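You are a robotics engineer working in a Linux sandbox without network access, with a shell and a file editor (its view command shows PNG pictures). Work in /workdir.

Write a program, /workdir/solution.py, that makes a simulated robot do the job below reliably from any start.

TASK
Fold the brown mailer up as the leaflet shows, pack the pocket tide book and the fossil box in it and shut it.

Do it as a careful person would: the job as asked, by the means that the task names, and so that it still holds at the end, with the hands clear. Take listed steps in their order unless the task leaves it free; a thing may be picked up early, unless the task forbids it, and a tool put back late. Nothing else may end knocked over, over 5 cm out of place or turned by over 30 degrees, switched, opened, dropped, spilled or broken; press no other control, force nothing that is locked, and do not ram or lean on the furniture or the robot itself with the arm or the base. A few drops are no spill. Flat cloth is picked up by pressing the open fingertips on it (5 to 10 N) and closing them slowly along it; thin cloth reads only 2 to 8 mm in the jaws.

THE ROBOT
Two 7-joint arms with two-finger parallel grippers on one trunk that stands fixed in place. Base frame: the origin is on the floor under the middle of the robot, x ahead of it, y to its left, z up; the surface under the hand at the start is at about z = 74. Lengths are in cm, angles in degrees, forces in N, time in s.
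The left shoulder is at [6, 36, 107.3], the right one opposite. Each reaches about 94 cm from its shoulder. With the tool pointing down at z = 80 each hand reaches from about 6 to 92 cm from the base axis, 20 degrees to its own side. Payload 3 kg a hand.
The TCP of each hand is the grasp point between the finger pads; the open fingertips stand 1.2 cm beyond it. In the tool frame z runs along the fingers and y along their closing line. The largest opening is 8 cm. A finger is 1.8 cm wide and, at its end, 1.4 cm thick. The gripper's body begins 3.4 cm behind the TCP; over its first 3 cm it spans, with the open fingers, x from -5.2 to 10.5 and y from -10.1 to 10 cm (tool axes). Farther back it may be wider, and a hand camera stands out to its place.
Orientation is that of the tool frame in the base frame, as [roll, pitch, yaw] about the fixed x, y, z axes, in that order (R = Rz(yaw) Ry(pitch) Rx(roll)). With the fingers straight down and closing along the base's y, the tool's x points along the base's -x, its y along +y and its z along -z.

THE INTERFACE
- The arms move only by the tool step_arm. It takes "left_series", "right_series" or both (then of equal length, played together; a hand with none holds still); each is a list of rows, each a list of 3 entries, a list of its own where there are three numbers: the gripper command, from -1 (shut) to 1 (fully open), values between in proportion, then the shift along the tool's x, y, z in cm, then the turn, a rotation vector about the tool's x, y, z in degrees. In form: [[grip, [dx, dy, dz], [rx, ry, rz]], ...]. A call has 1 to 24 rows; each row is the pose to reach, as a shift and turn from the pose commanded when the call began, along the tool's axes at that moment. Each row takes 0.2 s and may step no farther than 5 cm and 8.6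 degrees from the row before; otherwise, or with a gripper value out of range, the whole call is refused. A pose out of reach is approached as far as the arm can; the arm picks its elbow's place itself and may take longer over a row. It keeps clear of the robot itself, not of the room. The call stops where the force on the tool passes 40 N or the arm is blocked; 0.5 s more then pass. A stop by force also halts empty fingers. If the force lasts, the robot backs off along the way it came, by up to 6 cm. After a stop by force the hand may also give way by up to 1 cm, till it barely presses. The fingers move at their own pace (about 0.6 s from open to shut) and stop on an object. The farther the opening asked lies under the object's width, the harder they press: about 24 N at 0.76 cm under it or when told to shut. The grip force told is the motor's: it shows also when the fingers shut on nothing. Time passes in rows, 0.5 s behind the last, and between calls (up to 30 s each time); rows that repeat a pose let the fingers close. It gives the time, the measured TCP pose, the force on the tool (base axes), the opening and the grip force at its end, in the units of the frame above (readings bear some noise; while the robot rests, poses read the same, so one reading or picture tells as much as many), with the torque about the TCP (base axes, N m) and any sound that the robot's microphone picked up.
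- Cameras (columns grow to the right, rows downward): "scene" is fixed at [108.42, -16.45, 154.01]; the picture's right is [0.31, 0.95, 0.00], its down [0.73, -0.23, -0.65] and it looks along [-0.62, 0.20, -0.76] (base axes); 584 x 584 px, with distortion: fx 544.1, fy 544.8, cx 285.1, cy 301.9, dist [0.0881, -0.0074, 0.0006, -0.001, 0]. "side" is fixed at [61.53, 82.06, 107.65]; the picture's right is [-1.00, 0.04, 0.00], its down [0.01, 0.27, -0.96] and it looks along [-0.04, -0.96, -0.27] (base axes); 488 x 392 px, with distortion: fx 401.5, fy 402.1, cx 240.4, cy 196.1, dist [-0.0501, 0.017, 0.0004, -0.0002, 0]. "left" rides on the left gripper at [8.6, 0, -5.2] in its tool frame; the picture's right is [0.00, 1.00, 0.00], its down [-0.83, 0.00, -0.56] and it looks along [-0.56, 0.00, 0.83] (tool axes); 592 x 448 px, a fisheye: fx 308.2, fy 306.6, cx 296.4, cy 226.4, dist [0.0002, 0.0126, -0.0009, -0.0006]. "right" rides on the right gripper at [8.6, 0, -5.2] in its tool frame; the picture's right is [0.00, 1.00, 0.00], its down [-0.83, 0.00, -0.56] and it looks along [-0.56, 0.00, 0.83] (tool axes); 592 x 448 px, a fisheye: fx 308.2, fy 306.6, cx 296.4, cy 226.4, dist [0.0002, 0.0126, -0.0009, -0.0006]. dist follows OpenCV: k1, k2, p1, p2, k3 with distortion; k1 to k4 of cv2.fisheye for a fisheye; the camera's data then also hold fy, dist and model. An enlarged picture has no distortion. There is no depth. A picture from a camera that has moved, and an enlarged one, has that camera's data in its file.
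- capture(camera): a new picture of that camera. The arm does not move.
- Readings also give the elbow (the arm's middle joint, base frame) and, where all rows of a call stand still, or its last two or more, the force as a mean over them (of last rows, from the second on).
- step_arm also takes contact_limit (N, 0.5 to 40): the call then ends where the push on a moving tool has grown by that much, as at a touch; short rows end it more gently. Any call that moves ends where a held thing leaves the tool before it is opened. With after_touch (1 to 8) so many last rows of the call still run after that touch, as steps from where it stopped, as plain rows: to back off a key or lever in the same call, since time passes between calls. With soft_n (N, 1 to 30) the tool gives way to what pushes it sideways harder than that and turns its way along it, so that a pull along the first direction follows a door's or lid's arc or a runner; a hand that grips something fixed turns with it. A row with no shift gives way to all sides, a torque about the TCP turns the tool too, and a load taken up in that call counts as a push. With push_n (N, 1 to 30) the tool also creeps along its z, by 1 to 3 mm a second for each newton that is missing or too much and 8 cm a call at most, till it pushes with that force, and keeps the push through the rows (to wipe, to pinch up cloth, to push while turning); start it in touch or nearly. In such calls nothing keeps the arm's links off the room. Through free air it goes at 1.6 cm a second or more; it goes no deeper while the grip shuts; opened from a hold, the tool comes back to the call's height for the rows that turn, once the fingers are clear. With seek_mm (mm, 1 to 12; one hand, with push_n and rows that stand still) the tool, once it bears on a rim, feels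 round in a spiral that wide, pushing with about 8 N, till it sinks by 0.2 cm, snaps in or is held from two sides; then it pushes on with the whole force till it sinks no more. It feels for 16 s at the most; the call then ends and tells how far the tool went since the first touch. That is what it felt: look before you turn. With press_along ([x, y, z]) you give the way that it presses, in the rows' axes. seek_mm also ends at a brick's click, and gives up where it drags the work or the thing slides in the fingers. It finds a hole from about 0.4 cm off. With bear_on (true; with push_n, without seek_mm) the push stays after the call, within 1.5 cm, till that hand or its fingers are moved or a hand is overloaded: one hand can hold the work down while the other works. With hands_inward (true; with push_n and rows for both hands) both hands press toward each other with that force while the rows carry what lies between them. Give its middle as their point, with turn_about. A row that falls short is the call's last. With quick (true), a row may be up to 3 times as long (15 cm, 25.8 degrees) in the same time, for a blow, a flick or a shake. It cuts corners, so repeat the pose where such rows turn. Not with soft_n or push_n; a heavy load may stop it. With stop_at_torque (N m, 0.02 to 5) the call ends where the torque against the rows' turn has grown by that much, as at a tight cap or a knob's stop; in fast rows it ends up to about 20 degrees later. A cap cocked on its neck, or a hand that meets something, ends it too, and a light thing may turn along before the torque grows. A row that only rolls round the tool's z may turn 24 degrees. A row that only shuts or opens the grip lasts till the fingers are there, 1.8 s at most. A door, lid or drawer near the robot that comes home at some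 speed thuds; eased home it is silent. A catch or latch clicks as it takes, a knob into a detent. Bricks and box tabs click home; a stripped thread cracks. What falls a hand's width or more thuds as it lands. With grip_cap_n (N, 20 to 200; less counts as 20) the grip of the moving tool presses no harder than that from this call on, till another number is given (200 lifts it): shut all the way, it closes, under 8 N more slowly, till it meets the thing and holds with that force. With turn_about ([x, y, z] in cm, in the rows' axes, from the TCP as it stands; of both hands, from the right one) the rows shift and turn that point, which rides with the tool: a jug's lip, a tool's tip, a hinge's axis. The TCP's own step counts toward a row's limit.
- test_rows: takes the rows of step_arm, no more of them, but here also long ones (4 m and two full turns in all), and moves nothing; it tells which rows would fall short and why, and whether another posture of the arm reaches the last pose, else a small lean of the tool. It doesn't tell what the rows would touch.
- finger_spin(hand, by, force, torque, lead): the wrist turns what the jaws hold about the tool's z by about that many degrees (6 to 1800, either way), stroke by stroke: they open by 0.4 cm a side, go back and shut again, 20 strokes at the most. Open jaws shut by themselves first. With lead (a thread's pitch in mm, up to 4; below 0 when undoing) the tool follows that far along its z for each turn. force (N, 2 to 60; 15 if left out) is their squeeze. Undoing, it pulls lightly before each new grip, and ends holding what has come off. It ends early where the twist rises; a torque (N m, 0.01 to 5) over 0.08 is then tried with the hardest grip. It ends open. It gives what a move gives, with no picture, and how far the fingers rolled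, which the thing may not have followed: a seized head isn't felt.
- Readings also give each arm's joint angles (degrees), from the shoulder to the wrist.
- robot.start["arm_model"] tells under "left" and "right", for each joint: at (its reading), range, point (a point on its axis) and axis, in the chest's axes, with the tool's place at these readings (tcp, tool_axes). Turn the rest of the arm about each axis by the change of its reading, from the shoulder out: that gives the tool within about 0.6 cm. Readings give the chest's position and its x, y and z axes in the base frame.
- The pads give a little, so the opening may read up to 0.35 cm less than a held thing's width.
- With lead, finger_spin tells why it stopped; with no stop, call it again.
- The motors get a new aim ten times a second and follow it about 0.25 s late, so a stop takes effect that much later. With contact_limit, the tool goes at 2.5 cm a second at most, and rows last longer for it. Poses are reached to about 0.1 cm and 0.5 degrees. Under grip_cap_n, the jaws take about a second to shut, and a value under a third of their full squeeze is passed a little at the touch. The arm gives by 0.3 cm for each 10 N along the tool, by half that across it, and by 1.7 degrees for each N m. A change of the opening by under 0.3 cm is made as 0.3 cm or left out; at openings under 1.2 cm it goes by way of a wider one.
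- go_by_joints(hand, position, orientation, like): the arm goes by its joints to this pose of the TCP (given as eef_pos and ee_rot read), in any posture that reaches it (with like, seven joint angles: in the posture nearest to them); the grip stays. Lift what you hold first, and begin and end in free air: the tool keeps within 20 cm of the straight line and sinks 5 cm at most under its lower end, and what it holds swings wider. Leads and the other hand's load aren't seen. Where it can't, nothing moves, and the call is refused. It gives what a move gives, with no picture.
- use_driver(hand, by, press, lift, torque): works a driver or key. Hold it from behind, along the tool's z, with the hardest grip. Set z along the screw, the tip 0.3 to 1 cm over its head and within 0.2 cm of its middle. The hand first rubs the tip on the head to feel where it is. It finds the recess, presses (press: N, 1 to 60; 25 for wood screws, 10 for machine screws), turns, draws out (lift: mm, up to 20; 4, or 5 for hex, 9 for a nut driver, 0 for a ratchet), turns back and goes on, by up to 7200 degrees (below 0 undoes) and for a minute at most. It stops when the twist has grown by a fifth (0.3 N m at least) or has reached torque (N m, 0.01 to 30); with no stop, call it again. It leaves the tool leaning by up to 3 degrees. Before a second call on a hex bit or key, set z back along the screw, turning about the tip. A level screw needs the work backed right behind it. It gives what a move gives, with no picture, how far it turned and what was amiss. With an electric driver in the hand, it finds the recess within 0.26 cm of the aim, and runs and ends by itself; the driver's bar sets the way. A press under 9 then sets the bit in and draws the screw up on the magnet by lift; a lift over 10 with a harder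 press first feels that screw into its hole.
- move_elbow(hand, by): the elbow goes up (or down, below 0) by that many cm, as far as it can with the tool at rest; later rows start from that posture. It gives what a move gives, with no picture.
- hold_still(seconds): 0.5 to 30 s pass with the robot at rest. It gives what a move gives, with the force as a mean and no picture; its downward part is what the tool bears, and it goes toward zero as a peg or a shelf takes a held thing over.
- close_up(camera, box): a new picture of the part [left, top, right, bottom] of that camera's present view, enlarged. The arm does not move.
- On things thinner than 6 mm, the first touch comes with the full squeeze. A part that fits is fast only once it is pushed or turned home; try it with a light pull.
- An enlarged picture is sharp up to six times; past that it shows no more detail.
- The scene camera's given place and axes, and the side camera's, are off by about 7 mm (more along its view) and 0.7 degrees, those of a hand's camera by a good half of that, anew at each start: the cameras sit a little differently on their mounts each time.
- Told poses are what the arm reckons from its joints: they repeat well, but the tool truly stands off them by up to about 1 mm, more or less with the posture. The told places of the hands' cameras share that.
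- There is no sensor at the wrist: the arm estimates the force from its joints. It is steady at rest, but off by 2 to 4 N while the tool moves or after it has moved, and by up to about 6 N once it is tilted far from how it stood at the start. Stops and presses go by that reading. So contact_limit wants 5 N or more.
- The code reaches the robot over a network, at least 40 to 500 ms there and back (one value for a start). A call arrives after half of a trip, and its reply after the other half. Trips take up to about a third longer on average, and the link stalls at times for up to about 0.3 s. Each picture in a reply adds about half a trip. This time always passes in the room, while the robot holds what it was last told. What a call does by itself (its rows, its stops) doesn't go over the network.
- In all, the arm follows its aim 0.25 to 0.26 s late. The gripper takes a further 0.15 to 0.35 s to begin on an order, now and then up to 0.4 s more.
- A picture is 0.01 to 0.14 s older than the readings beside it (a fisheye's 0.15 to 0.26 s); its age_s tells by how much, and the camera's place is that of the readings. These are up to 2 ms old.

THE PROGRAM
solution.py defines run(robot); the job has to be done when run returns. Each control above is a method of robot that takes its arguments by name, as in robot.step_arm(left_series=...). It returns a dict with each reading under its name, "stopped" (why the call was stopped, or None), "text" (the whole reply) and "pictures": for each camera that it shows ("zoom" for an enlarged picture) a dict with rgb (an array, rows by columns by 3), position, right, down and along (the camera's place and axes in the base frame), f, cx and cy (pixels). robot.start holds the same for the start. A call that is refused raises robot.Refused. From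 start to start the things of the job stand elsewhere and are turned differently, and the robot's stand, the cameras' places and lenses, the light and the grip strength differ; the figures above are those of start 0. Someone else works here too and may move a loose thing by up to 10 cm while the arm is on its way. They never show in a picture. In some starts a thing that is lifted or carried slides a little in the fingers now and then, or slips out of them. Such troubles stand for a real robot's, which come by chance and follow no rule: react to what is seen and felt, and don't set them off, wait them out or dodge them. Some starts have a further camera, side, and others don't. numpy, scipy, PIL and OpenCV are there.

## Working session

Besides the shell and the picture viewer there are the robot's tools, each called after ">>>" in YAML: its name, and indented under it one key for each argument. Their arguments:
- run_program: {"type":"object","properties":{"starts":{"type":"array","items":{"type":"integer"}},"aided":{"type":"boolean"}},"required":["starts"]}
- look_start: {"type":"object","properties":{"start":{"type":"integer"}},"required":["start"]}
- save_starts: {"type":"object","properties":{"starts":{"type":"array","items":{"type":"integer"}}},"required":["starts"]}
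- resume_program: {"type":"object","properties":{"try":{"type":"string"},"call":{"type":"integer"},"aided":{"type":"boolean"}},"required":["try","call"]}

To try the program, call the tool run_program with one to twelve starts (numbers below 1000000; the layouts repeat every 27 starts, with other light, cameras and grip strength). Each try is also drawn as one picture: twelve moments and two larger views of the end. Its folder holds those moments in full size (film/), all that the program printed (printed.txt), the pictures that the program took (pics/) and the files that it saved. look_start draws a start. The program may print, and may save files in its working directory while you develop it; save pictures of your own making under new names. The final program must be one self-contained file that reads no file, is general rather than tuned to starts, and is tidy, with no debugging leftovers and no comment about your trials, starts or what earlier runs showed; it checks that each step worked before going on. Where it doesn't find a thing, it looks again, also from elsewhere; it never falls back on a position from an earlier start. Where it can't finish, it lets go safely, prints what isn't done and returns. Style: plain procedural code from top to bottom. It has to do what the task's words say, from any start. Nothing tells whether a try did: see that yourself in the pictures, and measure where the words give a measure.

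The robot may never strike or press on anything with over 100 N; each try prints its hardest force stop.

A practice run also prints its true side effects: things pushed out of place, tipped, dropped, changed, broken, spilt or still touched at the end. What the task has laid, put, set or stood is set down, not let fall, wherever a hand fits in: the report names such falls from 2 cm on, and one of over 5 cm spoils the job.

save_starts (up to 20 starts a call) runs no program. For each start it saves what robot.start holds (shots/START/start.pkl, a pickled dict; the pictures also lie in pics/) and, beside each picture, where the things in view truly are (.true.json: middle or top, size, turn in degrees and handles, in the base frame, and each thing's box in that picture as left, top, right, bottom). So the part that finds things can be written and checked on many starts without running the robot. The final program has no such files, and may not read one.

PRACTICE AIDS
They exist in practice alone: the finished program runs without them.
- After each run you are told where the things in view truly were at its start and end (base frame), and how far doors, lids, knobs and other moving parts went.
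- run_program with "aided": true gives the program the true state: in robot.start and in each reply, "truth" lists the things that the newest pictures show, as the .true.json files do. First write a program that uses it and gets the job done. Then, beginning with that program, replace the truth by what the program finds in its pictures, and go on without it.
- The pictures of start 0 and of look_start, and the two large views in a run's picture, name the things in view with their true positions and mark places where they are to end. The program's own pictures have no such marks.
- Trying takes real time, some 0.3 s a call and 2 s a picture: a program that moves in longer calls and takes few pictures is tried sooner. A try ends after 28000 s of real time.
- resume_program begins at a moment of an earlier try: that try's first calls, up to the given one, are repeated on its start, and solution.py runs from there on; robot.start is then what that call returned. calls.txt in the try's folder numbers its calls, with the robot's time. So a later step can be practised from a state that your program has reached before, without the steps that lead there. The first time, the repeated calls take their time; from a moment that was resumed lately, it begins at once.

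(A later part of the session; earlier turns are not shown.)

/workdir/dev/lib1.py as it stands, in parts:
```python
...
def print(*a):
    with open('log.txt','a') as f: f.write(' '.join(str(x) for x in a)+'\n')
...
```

View /workdir/start0/pics/000_scene.png

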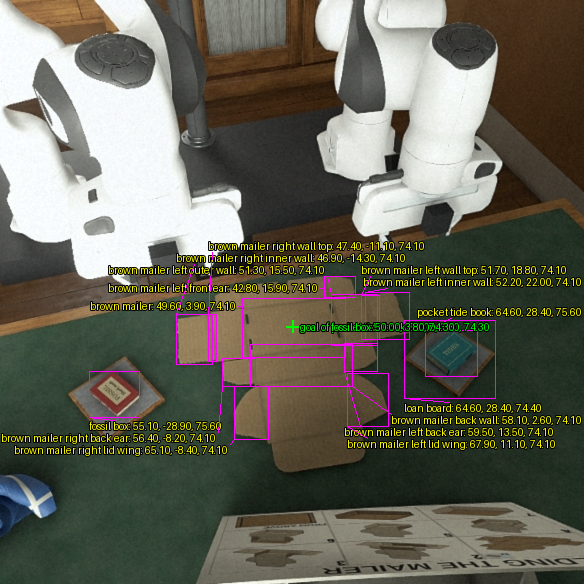

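```bash
cd /workdir; cat rep/sim.py; cat rep/go.py; cat pr.sh mk.sh mont.py; ls runs tmp pics
```

```text
"""Rough local stand-in: floating hands + hinged blank, same call interface."""
import numpy as np, mujoco, copy
from scipy.spatial.transform import Rotation as Rot, Slerp
from PIL import Image
import arms
T=0.13
def mesh(name,pts): return f'<mesh name="{name}" vertex="{" ".join(f"{x/100:.5f}" for p in pts for x in p)}"/>'
def slab(poly): return [(x,y,z) for x,y in poly for z in (-T,T)]
def rect(a,b,c,d): return [(a,c),(b,c),(b,d),(a,d)]
PAN={} # name: parent, hinge point, axis, polys
PAN['floor']=(None,(0,0),None,[rect(-7.75,7.75,-5.55,5.55)]+[rect(s*7.75,s*8.67,a,b) for s in(-1,1) for a,b in((-5.55,-4.05),(-1.75,1.75),(4.05,5.55))]+[rect(s*8.35,s*8.67,-5.55,5.55) for s in (-1,1)])
PAN['front wall']=('floor',(0,-5.65),(-1,0,0),[rect(-8.4,-1.05,-11.35,-5.65),rect(1.05,8.4,-11.35,-5.65),rect(-1.05,1.05,-10.3,-5.65)])
PAN['back wall']=('floor',(0,5.65),(1,0,0),[rect(-8.4,8.4,5.65,11.5)])
PAN['lid']=('back wall',(0,11.5),(1,0,0),[rect(-7.6,7.6,11.5,22.35)])
PAN['tuck flap']=('lid',(0,22.35),(1,0,0),[[(s*x,y) for s in(-1,1) for x,y in((7.1,22.35),(7.1,25.35),(6.82,26.4),(6.05,27.17),(5,27.45))]])
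for n,s in(('left',-1),('right',1)):
    ax=(0,-s,0)
    PAN[n+' outer wall']=('floor',(s*8.8,0),ax,[rect(s*8.8,s*14.65,-5.72,5.72)])
    PAN[n+' wall top']=(n+' outer wall',(s*14.65,0),ax,[rect(s*14.65,s*15.35,-5.3,5.3)])
    PAN[n+' inner wall']=(n+' wall top',(s*15.35,0),ax,[[(s*15.35,-5.3),(s*21,-5),(s*21,5),(s*15.35,5.3)]])
    for m,t in(('front',-1),('back',1)):
        PAN[f'{n} {m} ear']=(m+' wall',(s*8.4,0),ax,[[(s*x,t*y) for x,y in((8.4,5.85),(13.5,5.85),(13.5,9.6),(11.1,11),(8.4,11))]])
    PAN[n+' lid wing']=('lid',(s*7.55,0),ax,[[(s*x,y) for x,y in[(7.55,11.7),(8.3,11.75),(9.2,12.2),(10.1,12.9),(10.9,13.7),(11.7,14.8),(12.58,16.2),(12.58,19.8),(7.6,21.55)]]])
LEN={'front wall':16.8,'back wall':16.8,'lid':15.2,'tuck flap':14.2,'outer wall':11.3,'wall top':10.6,'inner wall':10.6,'ear':5.15,'wing':9.85}
def length(n): return [v for k,v in LEN.items() if n.endswith(k)][0]
def build(x,y,yaw,mu_card=0.45,mu_side=0.6,lo=-90,items=()):
    A=[];  k=[0]
    def body(n):
        par,c,ax,polys=PAN[n]; pc=PAN[par][1] if par else None
        if par: s=f'<body name="{n}" pos="{(c[0]-pc[0])/100} {(c[1]-pc[1])/100} 0"><joint name="{n}" axis="{ax[0]} {ax[1]} {ax[2]}" range="{lo} 180" damping="0.002" armature="2e-5" stiffness="1"/>'
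        else: s=f'<body name="floor" pos="{x/100} {y/100} {(74+T)/100}" euler="0 0 {yaw}"><freejoint name="floor"/>'
        for p in polys:
            k[0]+=1; A.append(mesh(f'm{k[0]}',slab([(a-c[0],b-c[1]) for a,b in p])))
            sh=0.85+0.15*((len(n)*7)%5)/4
            s+=f'<geom type="mesh" mesh="m{k[0]}" density="180" friction="{mu_card}" rgba="{.75*sh} {.55*sh} {.3*sh} 1"/>'
        return s+''.join(body(m) for m in PAN if PAN[m][0]==n)+'</body>'
    W=body('floor'); ACT=''; EQ=''
    for s,nm in((1,'p'),(-1,'n')):
        A.append(mesh('f'+nm,[(a*0.9,s*b,1.2) for a in(-1,1) for b in(0.02,1.4)]+[(a*1.05,s*b,z) for a in(-1,1) for b in(0.02,2.6) for z in(-2.1,-3.4)]))
    A.append(mesh('body',[(a*1.5,b*10.1,-3.4) for a in(-1,1) for b in(-1,1)]+[(a*3.1,b*10.2,z) for a in(-1,1) for b in(-1,1) for z in(-6,-10.3)]))
    for h in('left','right'):
        C='contype="2" conaffinity="1"' if h=='left' else 'contype="4" conaffinity="3"'
        W+=f'<body name="t_{h}" mocap="true"><site name="t_{h}"/></body><body name="{h}" gravcomp="1"><joint name="{h}" type="free"/><site name="{h}"/><inertial pos="0 0 0" mass="1.5" diaginertia=".01 .01 .01"/>'
        col='.85 .85 .9 1' if h=='left' else '.9 .85 .85 1'
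        W+=f'<geom name="{h}_body" type="mesh" mesh="body" {C} rgba="{col}" friction="0.4"/><geom name="{h}_block" type="box" pos="-.041 0 -.085" size=".011 .03 .022" {C} rgba="{col}" friction="0.4"/><geom name="{h}_cam" type="box" pos=".065 0 -.055" size=".04 .02 .02" {C} rgba=".2 .2 .25 1" friction="0.4"/>'
        W+=f'<geom name="{h}_wrist" type="cylinder" pos="0 0 -.18" size=".05 .078" {C} rgba="{col}" friction="0.4"/>'
        for s,nm in((1,'p'),(-1,'n')):
            W+=f'<body name="{h}{nm}" gravcomp="1"><joint name="{h}{nm}" type="slide" axis="0 {s} 0" range="0 .04" armature="0.3" damping="60"/><inertial pos="0 0 0" mass=".05" diaginertia="1e-5 1e-5 1e-5"/><geom name="{h}_f{nm}" type="mesh" mesh="f{nm}" {C} friction="{mu_side}" rgba=".5 .6 .7 1"/><geom name="{h}_pad{nm}" type="box" pos="0 {s*.001} .003" size=".0088 .001 .009" {C} friction="1.0" rgba=".1 .1 .1 1"/><geom name="{h}_tip{nm}" type="box" pos="0 {s*.007} .0111" size=".008 .006 .001" {C} friction="0.7" rgba=".1 .1 .1 1"/></body>'
            ACT+=f'<position name="{h}{nm}" joint="{h}{nm}" kp="6300" forcerange="-24 24"/>'
        W+='</body>'
        EQ+=f'<joint joint1="{h}p" joint2="{h}n" solref="0.003 1" solimp=".99 .999 .001"/>'
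        for i in range(6):
            g=[0]*6; g[i]=1
            ACT+=f'<position site="{h}" refsite="t_{h}" gear="{" ".join(map(str,g))}" kp="{2800 if i<3 else 34}" kv="{120 if i<3 else 1.0}"/>'
    for nm,p,sz,yw in items:
        W+=f'<body name="{nm}" pos="{p[0]/100} {p[1]/100} {p[2]/100}" euler="0 0 {yw}"><freejoint/><geom type="box" size="{sz[0]/200} {sz[1]/200} {sz[2]/200}" mass="0.05" friction="0.5" rgba=".1 .5 .5 1"/></body>'
    return f'''<mujoco><option timestep="0.001" integrator="implicitfast" cone="elliptic" impratio="10"/>
    <default><geom solref="0.003 1" solimp="0.99 0.999 0.001"/><joint solreflimit="0.003 1"/></default><asset>{"".join(A)}</asset>
    <worldbody><geom name="desk" type="plane" pos="0 0 0.74" size="2 2 .1" friction="0.45" contype="1" conaffinity="7" rgba=".2 .4 .3 1"/>{W}</worldbody><equality>{EQ}</equality><actuator>{ACT}</actuator></mujoco>'''
DOWN=np.diag([-1.,1,-1])
class Refused(Exception): pass
class Robot:
    Refused=Refused
    def __init__(s,x=49.6,y=3.9,yaw=-98,ratio=0.56,My=1.8,**kw):
        s.m=mujoco.MjModel.from_xml_string(build(x,y,yaw,**kw)); s.d=mujoco.MjData(s.m); m,d=s.m,s.d
        s.names=[n for n in PAN if n!='floor']; s.j=np.array([m.joint(n).id for n in s.names]); s.q=m.jnt_qposadr[s.j]
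        s.My=np.array([length(n) for n in s.names])*My/100; s.ratio=ratio
        s.rest=np.zeros(len(s.j)); s.width=np.full(len(s.j),8.); s.latched=set()
        s.cmd={'left':(np.array([56.57,20.75,98.88]),DOWN),'right':(np.array([57.79,-16.18,103.24]),DOWN)}; s.g={'left':1.,'right':1.}; s.gap={'left':8.,'right':8.}
        for h in s.cmd: s.place(h,*s.cmd[h])
        s.arm={h:arms.Arm(h) for h in s.cmd}; s.bad={}; s.peak=0; s.crease(); mujoco.mj_forward(m,d); s.start=s.reply(None); s.start['truth']=s.truth(); s.frames=[]; s.film=0; s.tf=0
    def place(s,h,p,R):
        m,d=s.m,s.d; a=m.joint(h).qposadr[0]; d.qpos[a:a+3]=p/100; d.qpos[a+3:a+7]=np.roll(Rot.from_matrix(R).as_quat(),1); s.cmd[h]=(p,R); s.aim(h,p,Rot.from_matrix(R).as_quat())
        for n in'pn': d.qpos[m.joint(h+n).qposadr[0]]=s.gap[h]/200; d.ctrl[m.actuator(h+n).id]=s.gap[h]/200
    def aim(s,h,p,q):
        i=s.m.body('t_'+h).mocapid[0]; s.d.mocap_pos[i]=p/100; s.d.mocap_quat[i]=(q[3],q[0],q[1],q[2])
    def crease(s):
        th=np.degrees(s.d.qpos[s.q]); e=th-s.rest; over=np.abs(e)-s.width; k=over>0
        s.rest[k]+=(np.sign(e)*over*s.ratio)[k]; s.width[k]+=(over*(1-s.ratio))[k]
        s.m.qpos_spring[s.q]=np.radians(s.rest); s.m.jnt_stiffness[s.j]=s.My/np.radians(s.width)
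        for n in('left','right'):
            i=[s.names.index(n+x) for x in(' outer wall',' wall top',' inner wall')]
            if n not in s.latched and abs(th[i[0]]-90)<5 and th[i].sum()>267: s.latched.add(n); s.sound=n+' click'
            if n in s.latched: s.m.qpos_spring[s.q[i]]=np.pi/2; s.m.jnt_stiffness[s.j[i]]=5
    def preset(s,**a):
        for n,v in a.items():
            i=s.names.index(n.replace('_',' ')); s.d.qpos[s.q[i]]=np.radians(v); s.rest[i]=v; s.width[i]=8+abs(v)*(1-s.ratio)/s.ratio
        s.crease(); mujoco.mj_forward(s.m,s.d)
    def pose(s,h):
        b=s.d.body(h); return b.xpos*100,b.xmat.reshape(3,3).copy()
    def force(s,h): return 28*(s.pose(h)[0]-s.d.body('t_'+h).xpos*100)
    def tick(s,n=10):
        for h in s.cmd:
            want=(s.g[h]+1)*4 if s.g[h]>-0.999 else -0.8
            s.gap[h]+=np.clip(want-s.gap[h],-0.013*n,0.013*n)
            for k in'pn': s.d.ctrl[s.m.actuator(h+k).id]=s.gap[h]/200
        mujoco.mj_step(s.m,s.d,n); s.crease()
        if s.film and s.d.time>=s.tf: s.tf=s.d.time+s.film; s.frames.append(s.d.qpos.copy())
    def watch(s):
        f=np.zeros(6)
        for i in range(s.d.ncon):
            c=s.d.contact[i]; a,b=[s.m.geom(g).name or s.m.body(s.m.geom_bodyid[g]).name for g in c.geom]
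            if any(x.endswith(('_body','_block','_cam','_wrist')) for x in(a,b)) or (a.startswith('left_') and b.startswith('right_')):
                mujoco.mj_contactForce(s.m,s.d,i,f); s.bad[a+'~'+b]=max(s.bad.get(a+'~'+b,0),f[0])
    def step_arm(s,left_series=None,right_series=None,contact_limit=None,**kw):
        ser={h:v for h,v in(('left',left_series),('right',right_series)) if v}; n=len(next(iter(ser.values()))); assert n<=24
        tr={}; s.sound=None
        for h,v in ser.items():
            p,R=s.cmd[h]; P=np.array([p]+[p+R@np.array(r[1]) for r in v]); Q=Rot.from_matrix([R]+[R@Rot.from_rotvec(r[2],degrees=True).as_matrix() for r in v])
            if np.linalg.norm(np.diff(P,axis=0),axis=1).max()>5.001 or np.degrees((Q[:-1].inv()*Q[1:]).magnitude()).max()>8.61: raise Refused('row too long')
            t=np.clip(np.arange(1,n*20+51)/20,0,n); ts=np.convolve(np.r_[np.zeros(24),t],np.ones(25)/25,'valid').clip(0,n)
            tr[h]=(np.stack([np.interp(ts,np.arange(n+1),P[:,k]) for k in range(3)],1),Slerp(np.arange(n+1),Q)(ts).as_quat(),[r[0] for r in v])
        clear=99; err={}
        for i in range(n):
            for h,(P,Q,g) in tr.items():
                k=i*20+31 if i<n-1 else -1; e=s.arm[h].ik(P[k],Rot.from_quat(Q[k]).as_matrix(),pull=0.03)
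                if e[0]>0.2 or e[1]>1: s.bad['reach '+h]=max(e[0],e[1])
            clear=min(clear,arms.gapbetween(s.arm['left'],s.arm['right']))
        if clear<2: s.bad['arms']=clear
        stop=None; f0={h:s.force(h) for h in ser}
        for i in range(n*20+50):
            if not stop:
                for h,(P,Q,g) in tr.items():
                    s.aim(h,P[i],Q[i]); last=i
                    if i>=25: s.g[h]=g[min(n-1,(i-25)//20)]
            s.tick()
            if i%5==0:
                s.watch(); F=max(np.linalg.norm(s.force(h)) for h in s.cmd); s.peak=max(s.peak,F)
                if F>60: stop='force'
                if contact_limit and max(np.linalg.norm(s.force(h)-f0[h]) for h in ser)>contact_limit+4: stop='contact'
                if stop and i>last+40: break
        for h,(P,Q,g) in tr.items(): s.cmd[h]=(P[last],Rot.from_quat(Q[last]).as_matrix())
        return s.reply(stop)
    def hold_still(s,seconds):
        for i in range(int(min(seconds,1)*100)): s.tick()
        return s.reply(None)
    def reply(s,stop):
        r={'stopped':stop,'clock':round(s.d.time,2),'pictures':{}}; t=[stop] if stop else []
        if s.bad: t.append('HIT '+', '.join(f'{k} {v:.1f}' for k,v in s.bad.items())); s.bad={}
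        if getattr(s,'sound',None): t.append(s.sound)
        r['text']='\n'.join(t) or 'clock'
        for h in s.cmd:
            p,R=s.pose(h); r[h+'_eef_pos']=p.round(2).tolist(); r[h+'_ee_rot']=Rot.from_matrix(R).as_euler('xyz',degrees=True).tolist(); r[h+'_wrist_force']=s.force(h).tolist()
            r[h+'_finger_gap']=round(sum(s.d.joint(h+k).qpos[0] for k in'pn')*100,2)
        return r
    def truth(s):
        b=s.d.body('floor'); R=b.xmat.reshape(3,3)
        return [dict(name='brown mailer',centre=(b.xpos*100).round(2).tolist(),yaw=round(np.degrees(np.arctan2(R[1,0],R[0,0])),1),tilt=round(np.degrees(np.arccos(min(1,R[2,2])))))]+[dict(name='brown mailer '+n,now=round(np.degrees(s.d.qpos[q]),1)) for n,q in zip(s.names,s.q)]
    def render(s,az=215,el=30,size=400,half=22,centre=(0,2,6),dist=90):
        m,d=s.m,s.d; b=d.body('floor'); R=b.xmat.reshape(3,3); M=Rot.from_euler('z',np.arctan2(R[1,0],R[0,0])).as_matrix(); c=b.xpos+M@np.array(centre)/100
        e=M@np.array([np.cos(np.radians(az))*np.cos(np.radians(el)),np.sin(np.radians(az))*np.cos(np.radians(el)),np.sin(np.radians(el))])
        o=c+e*dist/100; rt=np.cross(-e,[0,0,1]); rt/=np.linalg.norm(rt); dn=np.cross(-e,rt); a=np.linspace(-1,1,size)*half/dist
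        from scipy.spatial import ConvexHull
        if not hasattr(s,'hulls'):
            s.hulls={}
            for g in range(1,m.ngeom):
                z=m.geom_size[g]
                if m.geom_type[g]==7: k=m.geom_dataid[g]; v=m.mesh_vert[m.mesh_vertadr[k]:][:m.mesh_vertnum[k]].astype(float)
                elif m.geom_type[g]==6: v=np.array([[i,j,k] for i in(-1,1) for j in(-1,1) for k in(-1,1)])*z
                else: v=np.array([[z[0]*np.cos(t),z[0]*np.sin(t),k*z[1]] for t in np.arange(12)*np.pi/6 for k in(-1,1)])
                H=ConvexHull(v); s.hulls[g]=(v,H.simplices,H.equations[:,:3])
        f=dist/half*size/2; L=M@np.array([.35,-.5,.79]); Z=np.zeros((size,size)); im=np.zeros((size,size,3))+[.2,.36,.28]; bid=np.zeros((size,size),int)
        for g,(v,tri,N) in s.hulls.items():
            Rg=d.geom_xmat[g].reshape(3,3); P=v@Rg.T+d.geom_xpos[g]-o; w=1/(P@-e); X=P@rt*w*f+size/2; Y=P@dn*w*f+size/2; N=N@Rg.T
            if w.min()<0: continue
            for t,n in zip(tri,N):
                if n@P[t[0]]>=0: continue
                x,y=X[t],Y[t]; x0,x1,y0,y1=max(0,int(x.min())),min(size,int(x.max())+2),max(0,int(y.min())),min(size,int(y.max())+2)
                det=(y[1]-y[2])*(x[0]-x[2])+(x[2]-x[1])*(y[0]-y[2])
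                if x0>=x1 or y0>=y1 or abs(det)<1e-6: continue
                xx=np.arange(x0,x1)[None]-x[2]; yy=np.arange(y0,y1)[:,None]-y[2]
                l0=((y[1]-y[2])*xx+(x[2]-x[1])*yy)/det; l1=((y[2]-y[0])*xx+(x[0]-x[2])*yy)/det; l2=1-l0-l1
                zz=l0*w[t[0]]+l1*w[t[1]]+l2*w[t[2]]; k=(l0>=0)&(l1>=0)&(l2>=0)&(zz>Z[y0:y1,x0:x1])
                Z[y0:y1,x0:x1][k]=zz[k]; im[y0:y1,x0:x1][k]=m.geom_rgba[g,:3]*np.clip(.62+.38*n@L,.25,1); bid[y0:y1,x0:x1][k]=m.geom_bodyid[g]
        im[(bid!=np.roll(bid,1,0))|(bid!=np.roll(bid,1,1))]*=0.4
        return (im*255).astype(np.uint8)
    def capture(s,camera): 
        r=s.reply(None); r['truth']=s.truth(); r['pictures']={camera:{'rgb':s.render(**getattr(s,'view',{})) if getattr(s,'draw',1) else np.zeros((8,8,3),np.uint8)}}; return r
"""python3 rep/go.py [key=value ...] : runs solution.py on the stand-in; pictures go to runs-like dir tmp/rep"""
import sys,os,glob,time,importlib.util,traceback; sys.path.insert(0,'/workdir/rep')
from sim import *
from PIL import ImageDraw
kw={k:eval(v) for k,v in (a.split('=',1) for a in sys.argv[1:])}
view=kw.pop('view',{}); pre=kw.pop('pre',{}); fn=kw.pop('fn','run'); draw=kw.pop('draw',1); sel=kw.pop('sel',None); sz=kw.pop('sz',320)
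os.makedirs('/workdir/tmp/rep',exist_ok=True); os.chdir('/workdir/tmp/rep')
for f in glob.glob('*'): os.remove(f)
r=Robot(**kw); r.view=dict(size=sz,**view); r.draw=draw; r.preset(**pre); r.start['truth']=r.truth()
sp=importlib.util.spec_from_file_location('sol','/workdir/solution.py'); m=importlib.util.module_from_spec(sp); sp.loader.exec_module(m)
t=time.time()
try: getattr(m,fn)(r)
except Exception: traceback.print_exc()
print(open('log.txt').read()); print(f'sim {r.d.time:.0f}s real {time.time()-t:.0f}s peak {r.peak:.0f}N')
fs=sorted(glob.glob('p[0-9]*.png'))
if sel: fs=[fs[i] for i in sel if i<len(fs)]
if fs and draw:
    c=min(len(fs),1600//sz); W=Image.new('RGB',(c*sz,-(-len(fs)//c)*sz))
    for i,f in enumerate(fs):
        im=Image.open(f); ImageDraw.Draw(im).text((3,3),f[:-4],fill=(255,255,0)); W.paste(im,(i%c*sz,i//c*sz))
    W.save('/workdir/tmp/m.png')
#!/bin/bash
cd /workdir; d=$(ls -d runs/* | sort -t/ -k2 -n | tail -1); echo $d; cat $d/log.txt | cut -c1-${1:-330}
#!/bin/bash
cd /workdir; cat "${@/#/dev/}" > solution.py; python3 -m py_compile solution.py
import sys,glob,os
from PIL import Image, ImageDraw
d=sorted(glob.glob('/workdir/runs/*'),key=lambda p:int(os.path.basename(p).split('_')[0]))
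a=sys.argv[1:]
run=d[-1]
if a and a[0].startswith('r='):
    k=a.pop(0)[2:]; run=[p for p in d if os.path.basename(p).startswith(k)][-1]
sz=400
if a and a[0].startswith('s='): sz=int(a.pop(0)[2:])
fs=sorted(glob.glob(run+'/p[0-9]*.png'))
if a: fs=[f for f in fs if int(os.path.basename(f)[1:].split('_')[0]) in [int(x) for x in a]]
n=len(fs); c=min(n,max(1,1600//sz)); 
if n==4 and c==3: c=2
r=(n+c-1)//c
W=Image.new('RGB',(c*sz,r*sz))
for i,f in enumerate(fs):
    im=Image.open(f); k=sz/max(im.size); im=im.resize((int(im.width*k),int(im.height*k)),Image.LANCZOS)
    ImageDraw.Draw(im).text((3,3),os.path.basename(f)[:-4],fill=(255,255,0)); W.paste(im,((i%c)*sz,(i//c)*sz))
W.save('/workdir/tmp/m.png')
pics:

runs:
002_start4
003_start0
004_start0
005_start0
006_start0
007_start0
008_start0
009_start0
010_start0
011_start0
012_start0
013_start0
014_start0
015_start0
016_start0
017_start0
018_start0
019_start0
020_start0
021_start0
022_start0
023_start0
024_start0
025_start0
026_start0
027_start0
028_start0
029_start0

tmp:
fit.py
fit2.py
m.png
mos.npy
mos.py
reach.py
rep
tab.py
```

```bash
cd /workdir; ls runs/002_start4 runs/003_start0 runs/029_start0; python3 - <<'E'
import json
t=json.load(open('shots/0/pics/000_scene.true.json')) if __import__('os').path.exists('shots/0/pics/000_scene.true.json') else None
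print(type(t))
for x in (t if isinstance(t,list) else t.get('things',t)): print(x)
E
cat dev/e16.py; ls shots/0 shots/0/pics
```

```text
runs/002_start4:
calls.txt
film
film.png
leaf0.png
leaf1.png
leaf2.png
leaf3.png
leaf4.png
pics
printed.txt
solution.py

runs/003_start0:
calls.txt
film
film.png
leaf.pkl
leaf.png
leafz.pkl
leafz.png
pics
printed.txt
solution.py
top0.pkl
top0.png
top1.pkl
top1.png
z0.pkl
z0.png
z1.pkl
z1.png
z2.pkl
z2.png
z3.pkl
z3.png
z4.pkl
z4.png
z5.pkl
z5.png
z6.pkl
z6.png
z7.pkl
z7.png
z8.pkl
z8.png

runs/029_start0:
calls.txt
film
film.png
log.txt
p00_w.png
p01_w.png
p02_f.png
p03_w.png
p04_w.png
p05_w.png
p06_w.png
p07_w.png
p08_f.png
p09_w.png
p10_w.png
p11_w.png
p12_w.png
p13_w.png
p14_w.png
p15_w.png
p16_w.png
p17_w.png
pics
printed.txt
solution.py
<class 'dict'>
{'name': 'brown mailer', 'centre': [49.6, 3.9, 74.1], 'size': [17.6, 11.3, 0.3], 'yaw': -98.0, 'tilt': 0, 'foot_top_z': [74.0, 74.3], 'box': [242, 298, 345, 357]}
{'name': 'pocket tide book', 'centre': [64.6, 28.4, 75.6], 'size': [7.6, 5.2, 1.7], 'yaw': 113.0, 'tilt': 0, 'foot_top_z': [74.8, 76.5], 'box': [425, 330, 477, 376]}
{'name': 'brown mailer inside', 'top': [50.0, 3.8, 74.3], 'size': [13.2, 8.6], 'yaw': -98.0}
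{'name': 'fossil box', 'centre': [55.1, -28.9, 75.6], 'size': [6.6, 4.8, 1.7], 'yaw': -147.0, 'tilt': 0, 'foot_top_z': [74.8, 76.5], 'box': [89, 371, 139, 417]}
{'name': 'brown mailer left inner wall', 'centre': [52.2, 22.0, 74.1], 'handles': [[52.5, 24.1, 74.1]], 'moves': 'turns', 'axis': [0.99, -0.14, 0.0], 'pivot': [51.8, 19.1, 74.1], 'now': 0.0, 'shut_open': [90.0, 0.0], 'box': [365, 292, 409, 339]}
{'name': 'brown mailer left wall top', 'centre': [51.7, 18.8, 74.1], 'moves': 'turns', 'axis': [0.99, -0.14, 0.0], 'pivot': [51.7, 18.4, 74.1], 'now': 0.0, 'shut_open': [90.0, 0.0], 'box': [361, 295, 379, 339]}
{'name': 'brown mailer left outer wall', 'centre': [51.3, 15.5, 74.1], 'moves': 'turns', 'axis': [0.99, -0.14, 0.0], 'pivot': [50.8, 12.6, 74.1], 'now': -0.0, 'shut_open': [90.0, 0.0], 'box': [331, 294, 377, 345]}
{'name': 'brown mailer left back ear', 'centre': [59.5, 13.5, 74.1], 'handles': [[59.4, 15.5, 74.1]], 'moves': 'turns', 'axis': [0.99, -0.14, 0.0], 'pivot': [59.4, 11.0, 74.1], 'now': 0.0, 'shut_open': [90.0, 0.0], 'box': [344, 343, 377, 371]}
{'name': 'loan board', 'centre': [64.6, 28.4, 74.4], 'size': [11.0, 12.0, 0.8], 'yaw': 29.0, 'tilt': 0, 'foot_top_z': [74.0, 74.8], 'box': [404, 320, 495, 398]}
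{'name': 'brown mailer left front ear', 'centre': [42.8, 15.9, 74.1], 'handles': [[43.4, 17.8, 74.1]], 'moves': 'turns', 'axis': [0.99, -0.14, 0.0], 'pivot': [42.2, 13.5, 74.1], 'now': -0.0, 'shut_open': [90.0, 0.0], 'box': [324, 276, 355, 297]}
{'name': 'brown mailer left lid wing', 'centre': [67.9, 11.1, 74.1], 'handles': [[69.4, 13.0, 74.1]], 'moves': 'turns', 'axis': [0.99, -0.14, 0.0], 'pivot': [67.4, 9.0, 74.1], 'now': 0.0, 'shut_open': [90.0, 0.0], 'box': [347, 373, 388, 426]}
{'name': 'brown mailer right back ear', 'centre': [56.4, -8.2, 74.1], 'handles': [[55.7, -10.1, 74.1]], 'moves': 'turns', 'axis': [-0.99, 0.14, 0.0], 'pivot': [56.9, -5.8, 74.1], 'now': 0.0, 'shut_open': [90.0, 0.0], 'box': [222, 358, 255, 386]}
{'name': 'brown mailer back wall', 'centre': [58.1, 2.6, 74.1], 'moves': 'turns', 'axis': [-0.14, -0.99, 0.0], 'pivot': [55.2, 3.0, 74.1], 'now': -0.0, 'shut_open': [90.0, 0.0], 'box': [250, 344, 352, 386]}
{'name': 'brown mailer right lid wing', 'centre': [65.1, -8.4, 74.1], 'handles': [[65.9, -10.6, 74.1]], 'moves': 'turns', 'axis': [-0.99, 0.14, 0.0], 'pivot': [65.2, -6.2, 74.1], 'now': 0.0, 'shut_open': [90.0, 0.0], 'box': [234, 386, 268, 439]}
{'name': 'brown mailer right inner wall', 'centre': [46.9, -14.3, 74.1], 'handles': [[46.6, -16.4, 74.1]], 'moves': 'turns', 'axis': [-0.99, 0.14, 0.0], 'pivot': [47.3, -11.4, 74.1], 'now': 0.0, 'shut_open': [90.0, 0.0], 'box': [176, 314, 212, 364]}
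{'name': 'brown mailer right wall top', 'centre': [47.4, -11.1, 74.1], 'moves': 'turns', 'axis': [-0.99, 0.14, 0.0], 'pivot': [47.4, -10.7, 74.1], 'now': 0.0, 'shut_open': [90.0, 0.0], 'box': [208, 314, 216, 361]}
def run(robot):
    init(robot); setframe(); D=[]; rng=np.random.default_rng(0); Z=12
    for hh,uv,e in [('left',(-2.5,9.7),(0,22,0)),('right',(2.5,9.7),(0,22,0)),('left',(-6,0),(0,25,0)),('right',(6,0),(0,25,0)),('left',(-6,-5),(0,45,0)),('right',(6,-5),(0,45,0)),('left',(-6,-3),(-90,20,0)),('right',(6,-3),(-90,20,0))]:
        w=OTHER[hh]
        play({hh:route(hh,at((SIGN[hh]*18,0,Z+3),tool(hh,0),8)),w:route(w,at((SIGN[w]*24,0,Z+3),tool(w,0),8))})
        go(hh,at((*uv,Z),tool(hh,*e),8))
        for v in(-9,-3,3,20):
          for ew in [(0,0,0),(0,20,0),(-90,0,0),(-90,10,-20)]:
            a=at((SIGN[w]*22,v,Z+2),tool(w,*ew),8); poses=[moved(a,(-SIGN[w]*d,0,0)) for d in (0,12,26)]
            p0,R0=S.cmd[w]
            rows=[[1.,(R0.T@(S.C+S.M@p-p0)).tolist(),Rot.from_matrix(R0.T@S.M@R).as_rotvec(degrees=True).tolist()] for p,R,g in poses]
            r=robot.test_rows(**{w+'_series':rows})
            D.append(dict(hh=hh,uv=uv,e=e,v=v,ew=ew,poses=[(S.C+S.M@p,S.M@R) for p,R,g in poses],text=r['text'],last={k:x for k,x in S.last.items() if k not in('pictures','truth')}))
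    pickle.dump(D,open('D.pkl','wb'))
shots/0:
pics
start.pkl

shots/0/pics:
000_left.json
000_left.png
000_left.true.json
000_right.json
000_right.png
000_right.true.json
000_scene.json
000_scene.png
000_scene.true.json
000_side.json
000_side.png
000_side.true.json
```

View /workdir/runs/003_start0/leaf.png

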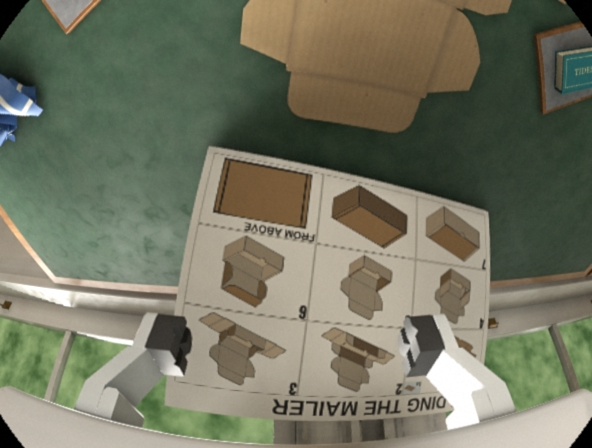

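View /workdir/runs/003_start0/leafz.png

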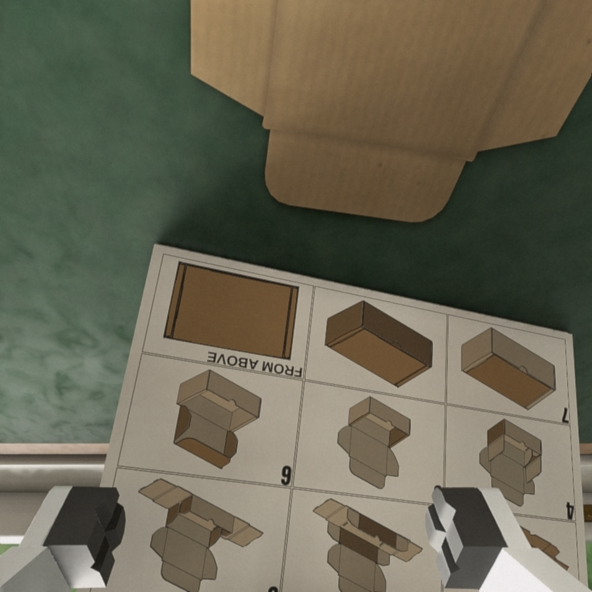

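```bash
cd /workdir; wc -c dev/e*.py; for i in 2 3 4 5; do echo "== e$i"; cat dev/e$i.py | cut -c1-200; done
```

```text
 1108 dev/e1.py
 2261 dev/e10.py
 1669 dev/e11.py
  704 dev/e12.py
 1632 dev/e13.py
 1170 dev/e14.py
 1228 dev/e15.py
 1130 dev/e16.py
  871 dev/e2.py
 1221 dev/e3.py
  985 dev/e4.py
 1751 dev/e5.py
 1182 dev/e6.py
 1158 dev/e7.py
 1485 dev/e8.py
 1243 dev/e9.py
20798 total
== e2
def run(robot):
    init(robot); setframe()
    RL=ori((sd(25),0,-cd(25)),(-1,0,0)); RR=ori((0,0,-1),(1,0,0))
    go({'left':at((-3,0,6),RL,g=-1),'right':at((24,0,6),RR,g=-1)},hold=2); rep('above')
    look('fingers','side',5,(-3,0,8)); look('fingers','scene',5,(24,0,8))
    go({'right':at((24,0,0.6),RR)}); 
    for z in (0.4,0.3,0.2,0.1,0,-0.1,-0.2,-0.3):
        go({'right':at((24,0,z),RR)},hold=3); rep(f'z{z}')
    go({'right':at((24,0,0.0),RR)})
    for z in (1,0.6,0.4,0.2,0,-0.2):
        go({'left':at((-3,0,z),RL,(-0.9,0,1.2))},hold=3); rep(f'lz{z}')
    for u in (21.2,21.0,20.8,20.7,20.6):
        go({'right':at((u,0,0.0),RR,(-0.9,0,1.2))},hold=3); rep(f'u{u}')
    look('touch',half=22)
    for a in (5,10,20,40):
        r=11.8
        go({'right':at((8.8+r*cd(a),0,r*sd(a)),RR,(-0.9,0,1.2))},step=0.3,hold=1); rep(f'a{a}')
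        look(f'a{a}',half=22)
== e3
def run(robot):
    init(robot); S.M=np.eye(3); S.C=np.array([0,0,74.])
    go({'right':([45,-35,100],DOWN,-1),'left':([61,35,97],DOWN,1)},hold=3)
    look('front','side',16,(61,35,33))
    go({'left':([61,35,97],Rz(90)@DOWN,-0.5)},hold=3)
    look('flat','side',16,(61,35,33)); look('flat','side',5,(61,35,24))
    go({'left':([61,35,97],DOWN,-1)},hold=3); look('frontz','side',7,(59,35,26))
    P=(48,42)
    go({'left':([*P,80],DOWN,-1)})
    def probe(R,name,g):
        pts=np.array([[x,y,1.2] for x in (-.9,.9) for y in (-1.4-2*(g+1),1.4+2*(g+1))])
        low=(pts@R.T)[:,2].min()
        go({'left':([*P,74-low+2.0],R,g)},hold=1)
        r=go({'left':([*P,74-low+0.6],R,g)},hold=1)
        r=go({'left':([*P,74-low-0.35],R,g)},step=0.2,hold=3)
        p,Rm=pose_of(r,'left'); d=Rm.T@np.array([0,0,-1.])
        print(name,'dir',d.round(3),'support',round(p[2]-74,3),'box',round(-(pts@Rm.T)[:,2].min(),3),'F',r['left_wrist_force'],'M',r['left_moment'])
        go({'left':([*P,74-low+2.0],R,g)})
    for a in (0,5,10,15,20,25,-5,-10,-15,-20,-30,-40,-45): probe(DOWN@Ry(a),f'y{a}',-1)
    for a in (0,5,10,15,20,25,-10,-20): probe(DOWN@Rx(a),f'x{a}',-1)
    for a in (10,20,30,38): probe(DOWN@Rx(a),f'open x{a}',1)
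== e4
def run(robot):
    init(robot); setframe()
    RL=ori((sd(15),0,-cd(15)),(-1,0,0))
    go({'left':at((-3,0,3),RL,(0.9,0,1.2),g=-1),'right':at((24,0,6),ori((0,0,-1),(1,0,0)),g=-1)},hold=2)
    go({'left':at((-3,0,0.6),RL,(0.9,0,1.2))},step=1,hold=2); go({'left':at((-3,0,-0.2),RL,(0.9,0,1.2))},step=0.2,hold=2); rep('hold','l')
    for tilt,pre in ((0,0.15),(6,0.15),(6,0.4)):
        print('tilt',tilt,'pre',pre)
        RR=ori((-sd(tilt),0,-cd(tilt)),(1,0,0)); z0=1.8*sd(tilt); o=(-0.9,0,1.2)
        go({'right':at((23,0,3),RR,o)})
        go({'right':at((22,0,z0+0.4),RR,o)},step=1,hold=2); go({'right':at((22,0,z0+0.02),RR,o)},step=0.2,hold=1)
        go({'right':at((21.05-pre,0,z0+0.02),RR,o)},step=0.3,hold=2); rep('touch','r')
        for z in (0.15,0.4,0.8,1.4):
            go({'right':at((21.05-pre-z*z/11,0,z0+z),RR,o)},step=0.1,hold=1); rep(f'z{z}','r')
            look(f'z{z}','scene',8,(17,0,1))
        go({'right':at((24,0,3),RR,o)}); look('rel','scene',8,(17,0,1))
== e5
def arc(h,R,o,pts,g,**kw):
    return play({h:[at(p,R,o,g) for p in pts]},**kw)
def run(robot):
    init(robot); setframe()
    RL=ori((sd(15),0,-cd(15)),(-1,0,0))
    go({'left':at((-6.5,2,3),RL,(0.9,0,1.2),g=-1),'right':at((6,-14,6),ori((0,0,-1),(1,0,0)),g=-1)},hold=2)
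    go({'left':at((-6.5,2,0.6),RL,(0.9,0,1.2))},step=1,hold=2); go({'left':at((-6.5,2,-0.4),RL,(0.9,0,1.2))},step=0.2,hold=2); rep('hold','l')
    U=6
    for name,tilt,g,pre in (('back',0,-1,0.2),('back',5,-1,0.2),('pad',4,1,0.1),('pad',4,1,0.3)):
        print(name,'tilt',tilt,'pre',pre)
        RR=ori((0,sd(tilt),-cd(tilt)),(1,0,0))
        o=(0,-1.4,1.2) if name=='back' else (0,4,1.2); z0=(2.8 if name=='back' else 1.4)*sd(tilt)
        go({'right':at((U,-12.5,3),RR,o,g)},hold=2)
        go({'right':at((U,-12.5,z0+0.4),RR,o)},step=1,hold=2); go({'right':at((U,-12.5,z0),RR,o)},step=0.2,hold=1)
        go({'right':at((U,-11.4+pre,z0),RR,o)},step=0.2,hold=2); rep('touch','r')
        r=5.75-pre; a0=0
        for a in (5,15):
            arc('right',RR,o,[(U,-5.65-r*cd(b),z0+r*sd(b)) for b in np.arange(a0+1.25,a+0.1,1.25)],g); a0=a; rep(f'a{a}','r')
            look(f'a{a}','side',8,(3,-8,1))
        if name=='pad' and pre>0.2: break
        go({'right':at((U,-13,3),RR,o)}); look('rel','side',8,(3,-8,1))
    for a in (45,90,115,140):
        bs=np.arange(a0+5,a+0.1,5)
        arc('right',RR,o,[(U,-5.65-rr*cd(b),z0+rr*sd(b)) for b in bs for rr in [max(4.8,r-(b-15)*0.015)]],g); rep(f'a{a}','r'); look(f'a{a}','side',8,(3,-8,1))
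        arc('right',RR,o,[(U,-5.65-rr*cd(b),z0+rr*sd(b)) for b in np.arange(a-5,14,-5) for rr in [max(4.8,r-(b-15)*0.015)]],g); look(f'rel{a}','side',8,(3,-8,1)); a0=15
    robot.hold_still(seconds=20); look('later','side',8,(3,-8,1))
```

```bash
cd /workdir; cat rep/arms.py; cat runs/029_start0/log.txt | cut -c1-220 | head -24
```

```text
import numpy as np, pickle
from scipy.spatial.transform import Rotation as Rot
ST=pickle.load(open('/workdir/shots/0/start.pkl','rb')); AM=ST['arm_model']; CP=np.array(ST['chest position'])
def rv(a,t):
    K=np.array([[0,-a[2],a[1]],[a[2],0,-a[0]],[-a[1],a[0],0]]); return np.eye(3)+np.sin(t)*K+(1-np.cos(t))*K@K
class Arm:
    def __init__(s,h):
        m=AM[h]; s.q0=np.radians(m['at']); s.P=np.array(m['point'])+CP; s.A=np.array(m['axis']); s.A/=np.linalg.norm(s.A,axis=1)[:,None]
        s.tcp=np.array(m['tcp'])+CP; s.R=Rot.from_matrix(np.array(m['tool_axes']).T).as_matrix(); s.lim=np.radians(m['range']); s.q=s.q0.copy()
    def fk(s,q):
        R=np.eye(3); t=np.zeros(3); F=[]
        for i in range(7):
            Q=rv(s.A[i],q[i]-s.q0[i]); t=t+R@(s.P[i]-Q@s.P[i]); R=R@Q; F.append((R,t))
        return F
    def ik(s,p,Rt,n=12,pull=0.0):
        q=s.q.copy()
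        for k in range(n):
            F=s.fk(q); R,t=F[-1]; x=R@s.tcp+t; e=np.r_[(p-x)/100,0.3*Rot.from_matrix(Rt@(R@s.R).T).as_rotvec()]
            if k and np.abs(e).max()<2e-4: break
            J=np.array([np.r_[np.cross(R@s.A[i],x-R@s.P[i]-t)/100,0.3*R@s.A[i]] for i,(R,t) in enumerate(F)]).T
            Ji=J.T@np.linalg.inv(J@J.T+1e-4*np.eye(6)); d=Ji@e+(pull*(np.eye(7)-Ji@J)@(s.q0-q) if k==0 else 0)
            q=np.clip(q+d*min(1,0.3/np.abs(d).max().clip(1e-9)),s.lim[:,0],s.lim[:,1])
        s.q=q; return np.linalg.norm(e[:3])*100,np.degrees(np.linalg.norm(e[3:])/0.3)
    def balls(s,q=None):
        F=s.fk(s.q if q is None else q); W=s.P[4]; a5,a6=s.A[4],s.A[5]; T=lambda *p: s.tcp+s.R@np.array(p,float)
        C=[('l4',3,s.P[3]-5*s.A[3],s.P[3]+5*s.A[3],6),('l5',4,W-21*a5,W-33*a5,5.5),('plate',4,W-5*a6-20*a5,W-9*a6,4),('l6',5,W-4*a6,W+1*a6,4.5),('l67',5,T(0,0,-15),T(0,0,-25),4.5),
           ('l7',6,T(0,0,-13),T(0,0,-14),4.4),('hand',6,T(0,-7.5,-7),T(0,7.5,-7),3.2),('block',6,T(-3,0,-8.5),T(-3,0,-11),2.4),('cam',6,T(4,0,-5.5),T(8.6,0,-5.5),2)]
        B=[];N=[]
        for n,i,a,b,r in C:
            for u in np.linspace(0,1,int(np.linalg.norm(b-a)/2)+2): B.append(np.r_[F[i][0]@(a+(b-a)*u)+F[i][1],r]); N.append(n)
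        return np.array(B),np.array(N)
def clearance(L,R,skip=('hand','block','cam')):
    (A,a),(B,b)=L.balls(),R.balls(); D=np.linalg.norm(A[:,None,:3]-B[None,:,:3],axis=2)-A[:,None,3]-B[None,:,3]
    D[np.isin(a,skip)[:,None]&np.isin(b,skip)[None]]=99
    i,j=np.unravel_index(D.argmin(),D.shape); return D[i,j],a[i],b[j]

U=np.linspace(0,1,12)[:,None]
def blobs(a):
    F=a.fk(a.q); W=F[4][0]@a.P[4]+F[4][1]; a5=F[4][0]@a.A[4]; a6=F[4][0]@a.A[5]; J=F[6][0]@(a.tcp-20.5*a.R[:,2])+F[6][1]; Fl=F[6][0]@(a.tcp-9.7*a.R[:,2])+F[6][1]
    C=[(W-33*a5,W-0.5*a5+7.8*a6,3.9),(W-7*a6,J,3.85),(J,J,6.7),(Fl,Fl,3.5)]
    return np.concatenate([p*(1-U)+q*U for p,q,r in C]),np.repeat([c[2] for c in C],12)
def gapbetween(L,R):
    (A,r),(B,_)=blobs(L),blobs(R); return (np.linalg.norm(A[:,None]-B[None],axis=2)-r[:,None]-r[None]).min()
press t=9 | r lag[0.04 0.08 0.81] F[ 5. -1. 16.] g8.01
desk z=0.05 t=12 | l lag[0.05 0.03 0.18] F[ 1. -1.  3.] g7.98
edge [ -3.03 -11.43   0.04] t=15 | l lag[-0.03 -0.37 -0.04] F[ 0. -9.  2.] g8.01 | r lag[0.04 0.19 0.82] F[ 4.  0. 14.] g8.01
pried bear=0.35 t=19 | l lag[-0.06 -0.34  0.13] F[ -4. -12.   6.] g8.01 | r lag[0.07 0.43 0.81] F[ 2.  6. 14.] g7.94
  [0 w] M[-0.1  1.4  3.3] y-99.0 t34 b=33 f=10 Lo=1 Ro=2
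  [1 w] M[-0.06  0.4   0.8 ] y-99.0 t6 b=6 Lo=1 Ro=1
  [2 f] M[-0.06  0.4   0.8 ] y-99.0 t6 b=6 Lo=1 Ro=1
low 0.908470174185958
  [3 w] M[-0.02  0.1   1.3 ] y-99.0 t11 b=11 Lo=2 Ro=2
press t=33 | r lag[-0.06  0.04  0.87] F[ 3. -2. 22.] g8.01
  [4 w] M[-0.13  0.18  0.4 ] y-100.0 t2 b=2 f=18
a60 t=36 | l lag[ 0.08 -0.07 -0.  ] F[ 1. -5. -3.] g6.05
  [5 w] M[-0.18  0.48  0.2 ] y-102.0 t0 f=53
a100 t=40 | l lag[ 0.03 -0.11  0.02] F[-0. -4. -1.] g3.74
  [6 w] M[-0.18  0.48  0.1 ] y-102.0 t0 f=90
a40 t=44 | l lag[ 0.03 -0.03 -0.03] F[-1. -2. -1.] g7.17
  [7 w] M[-0.18  0.48  0.1 ] y-102.0 t0 f=47
  [8 f] M[-0.06  0.4   0.5 ] y-101.0 t4 b=5 f=47
press t=50 | r lag[0.05 0.01 0.79] F[ 6. -5. 18.] g8.01
a100 t=53 | l lag[ 0.04 -0.18  0.11] F[-3. -5.  1.] g3.78
  [9 w] M[-0.16  0.28  1.4 ] y-102.0 t13 b=13 f=81 Lo=2 Ro=2
  !! left hand out of reach, approached as far as the arm can: row 4 (row 4: joint 5, 6 at its end (1 is at the shoulder); short by 0.4 cm and 1.0 degrees)
a120 t=56 | l lag[0. 0. 0.] F[-1. -6.  2.] g3.33
  [10 w] M[-0.17  0.37  1.4 ] y-102.0 t13 b=13 f=98 Lo=2 Ro=2
```

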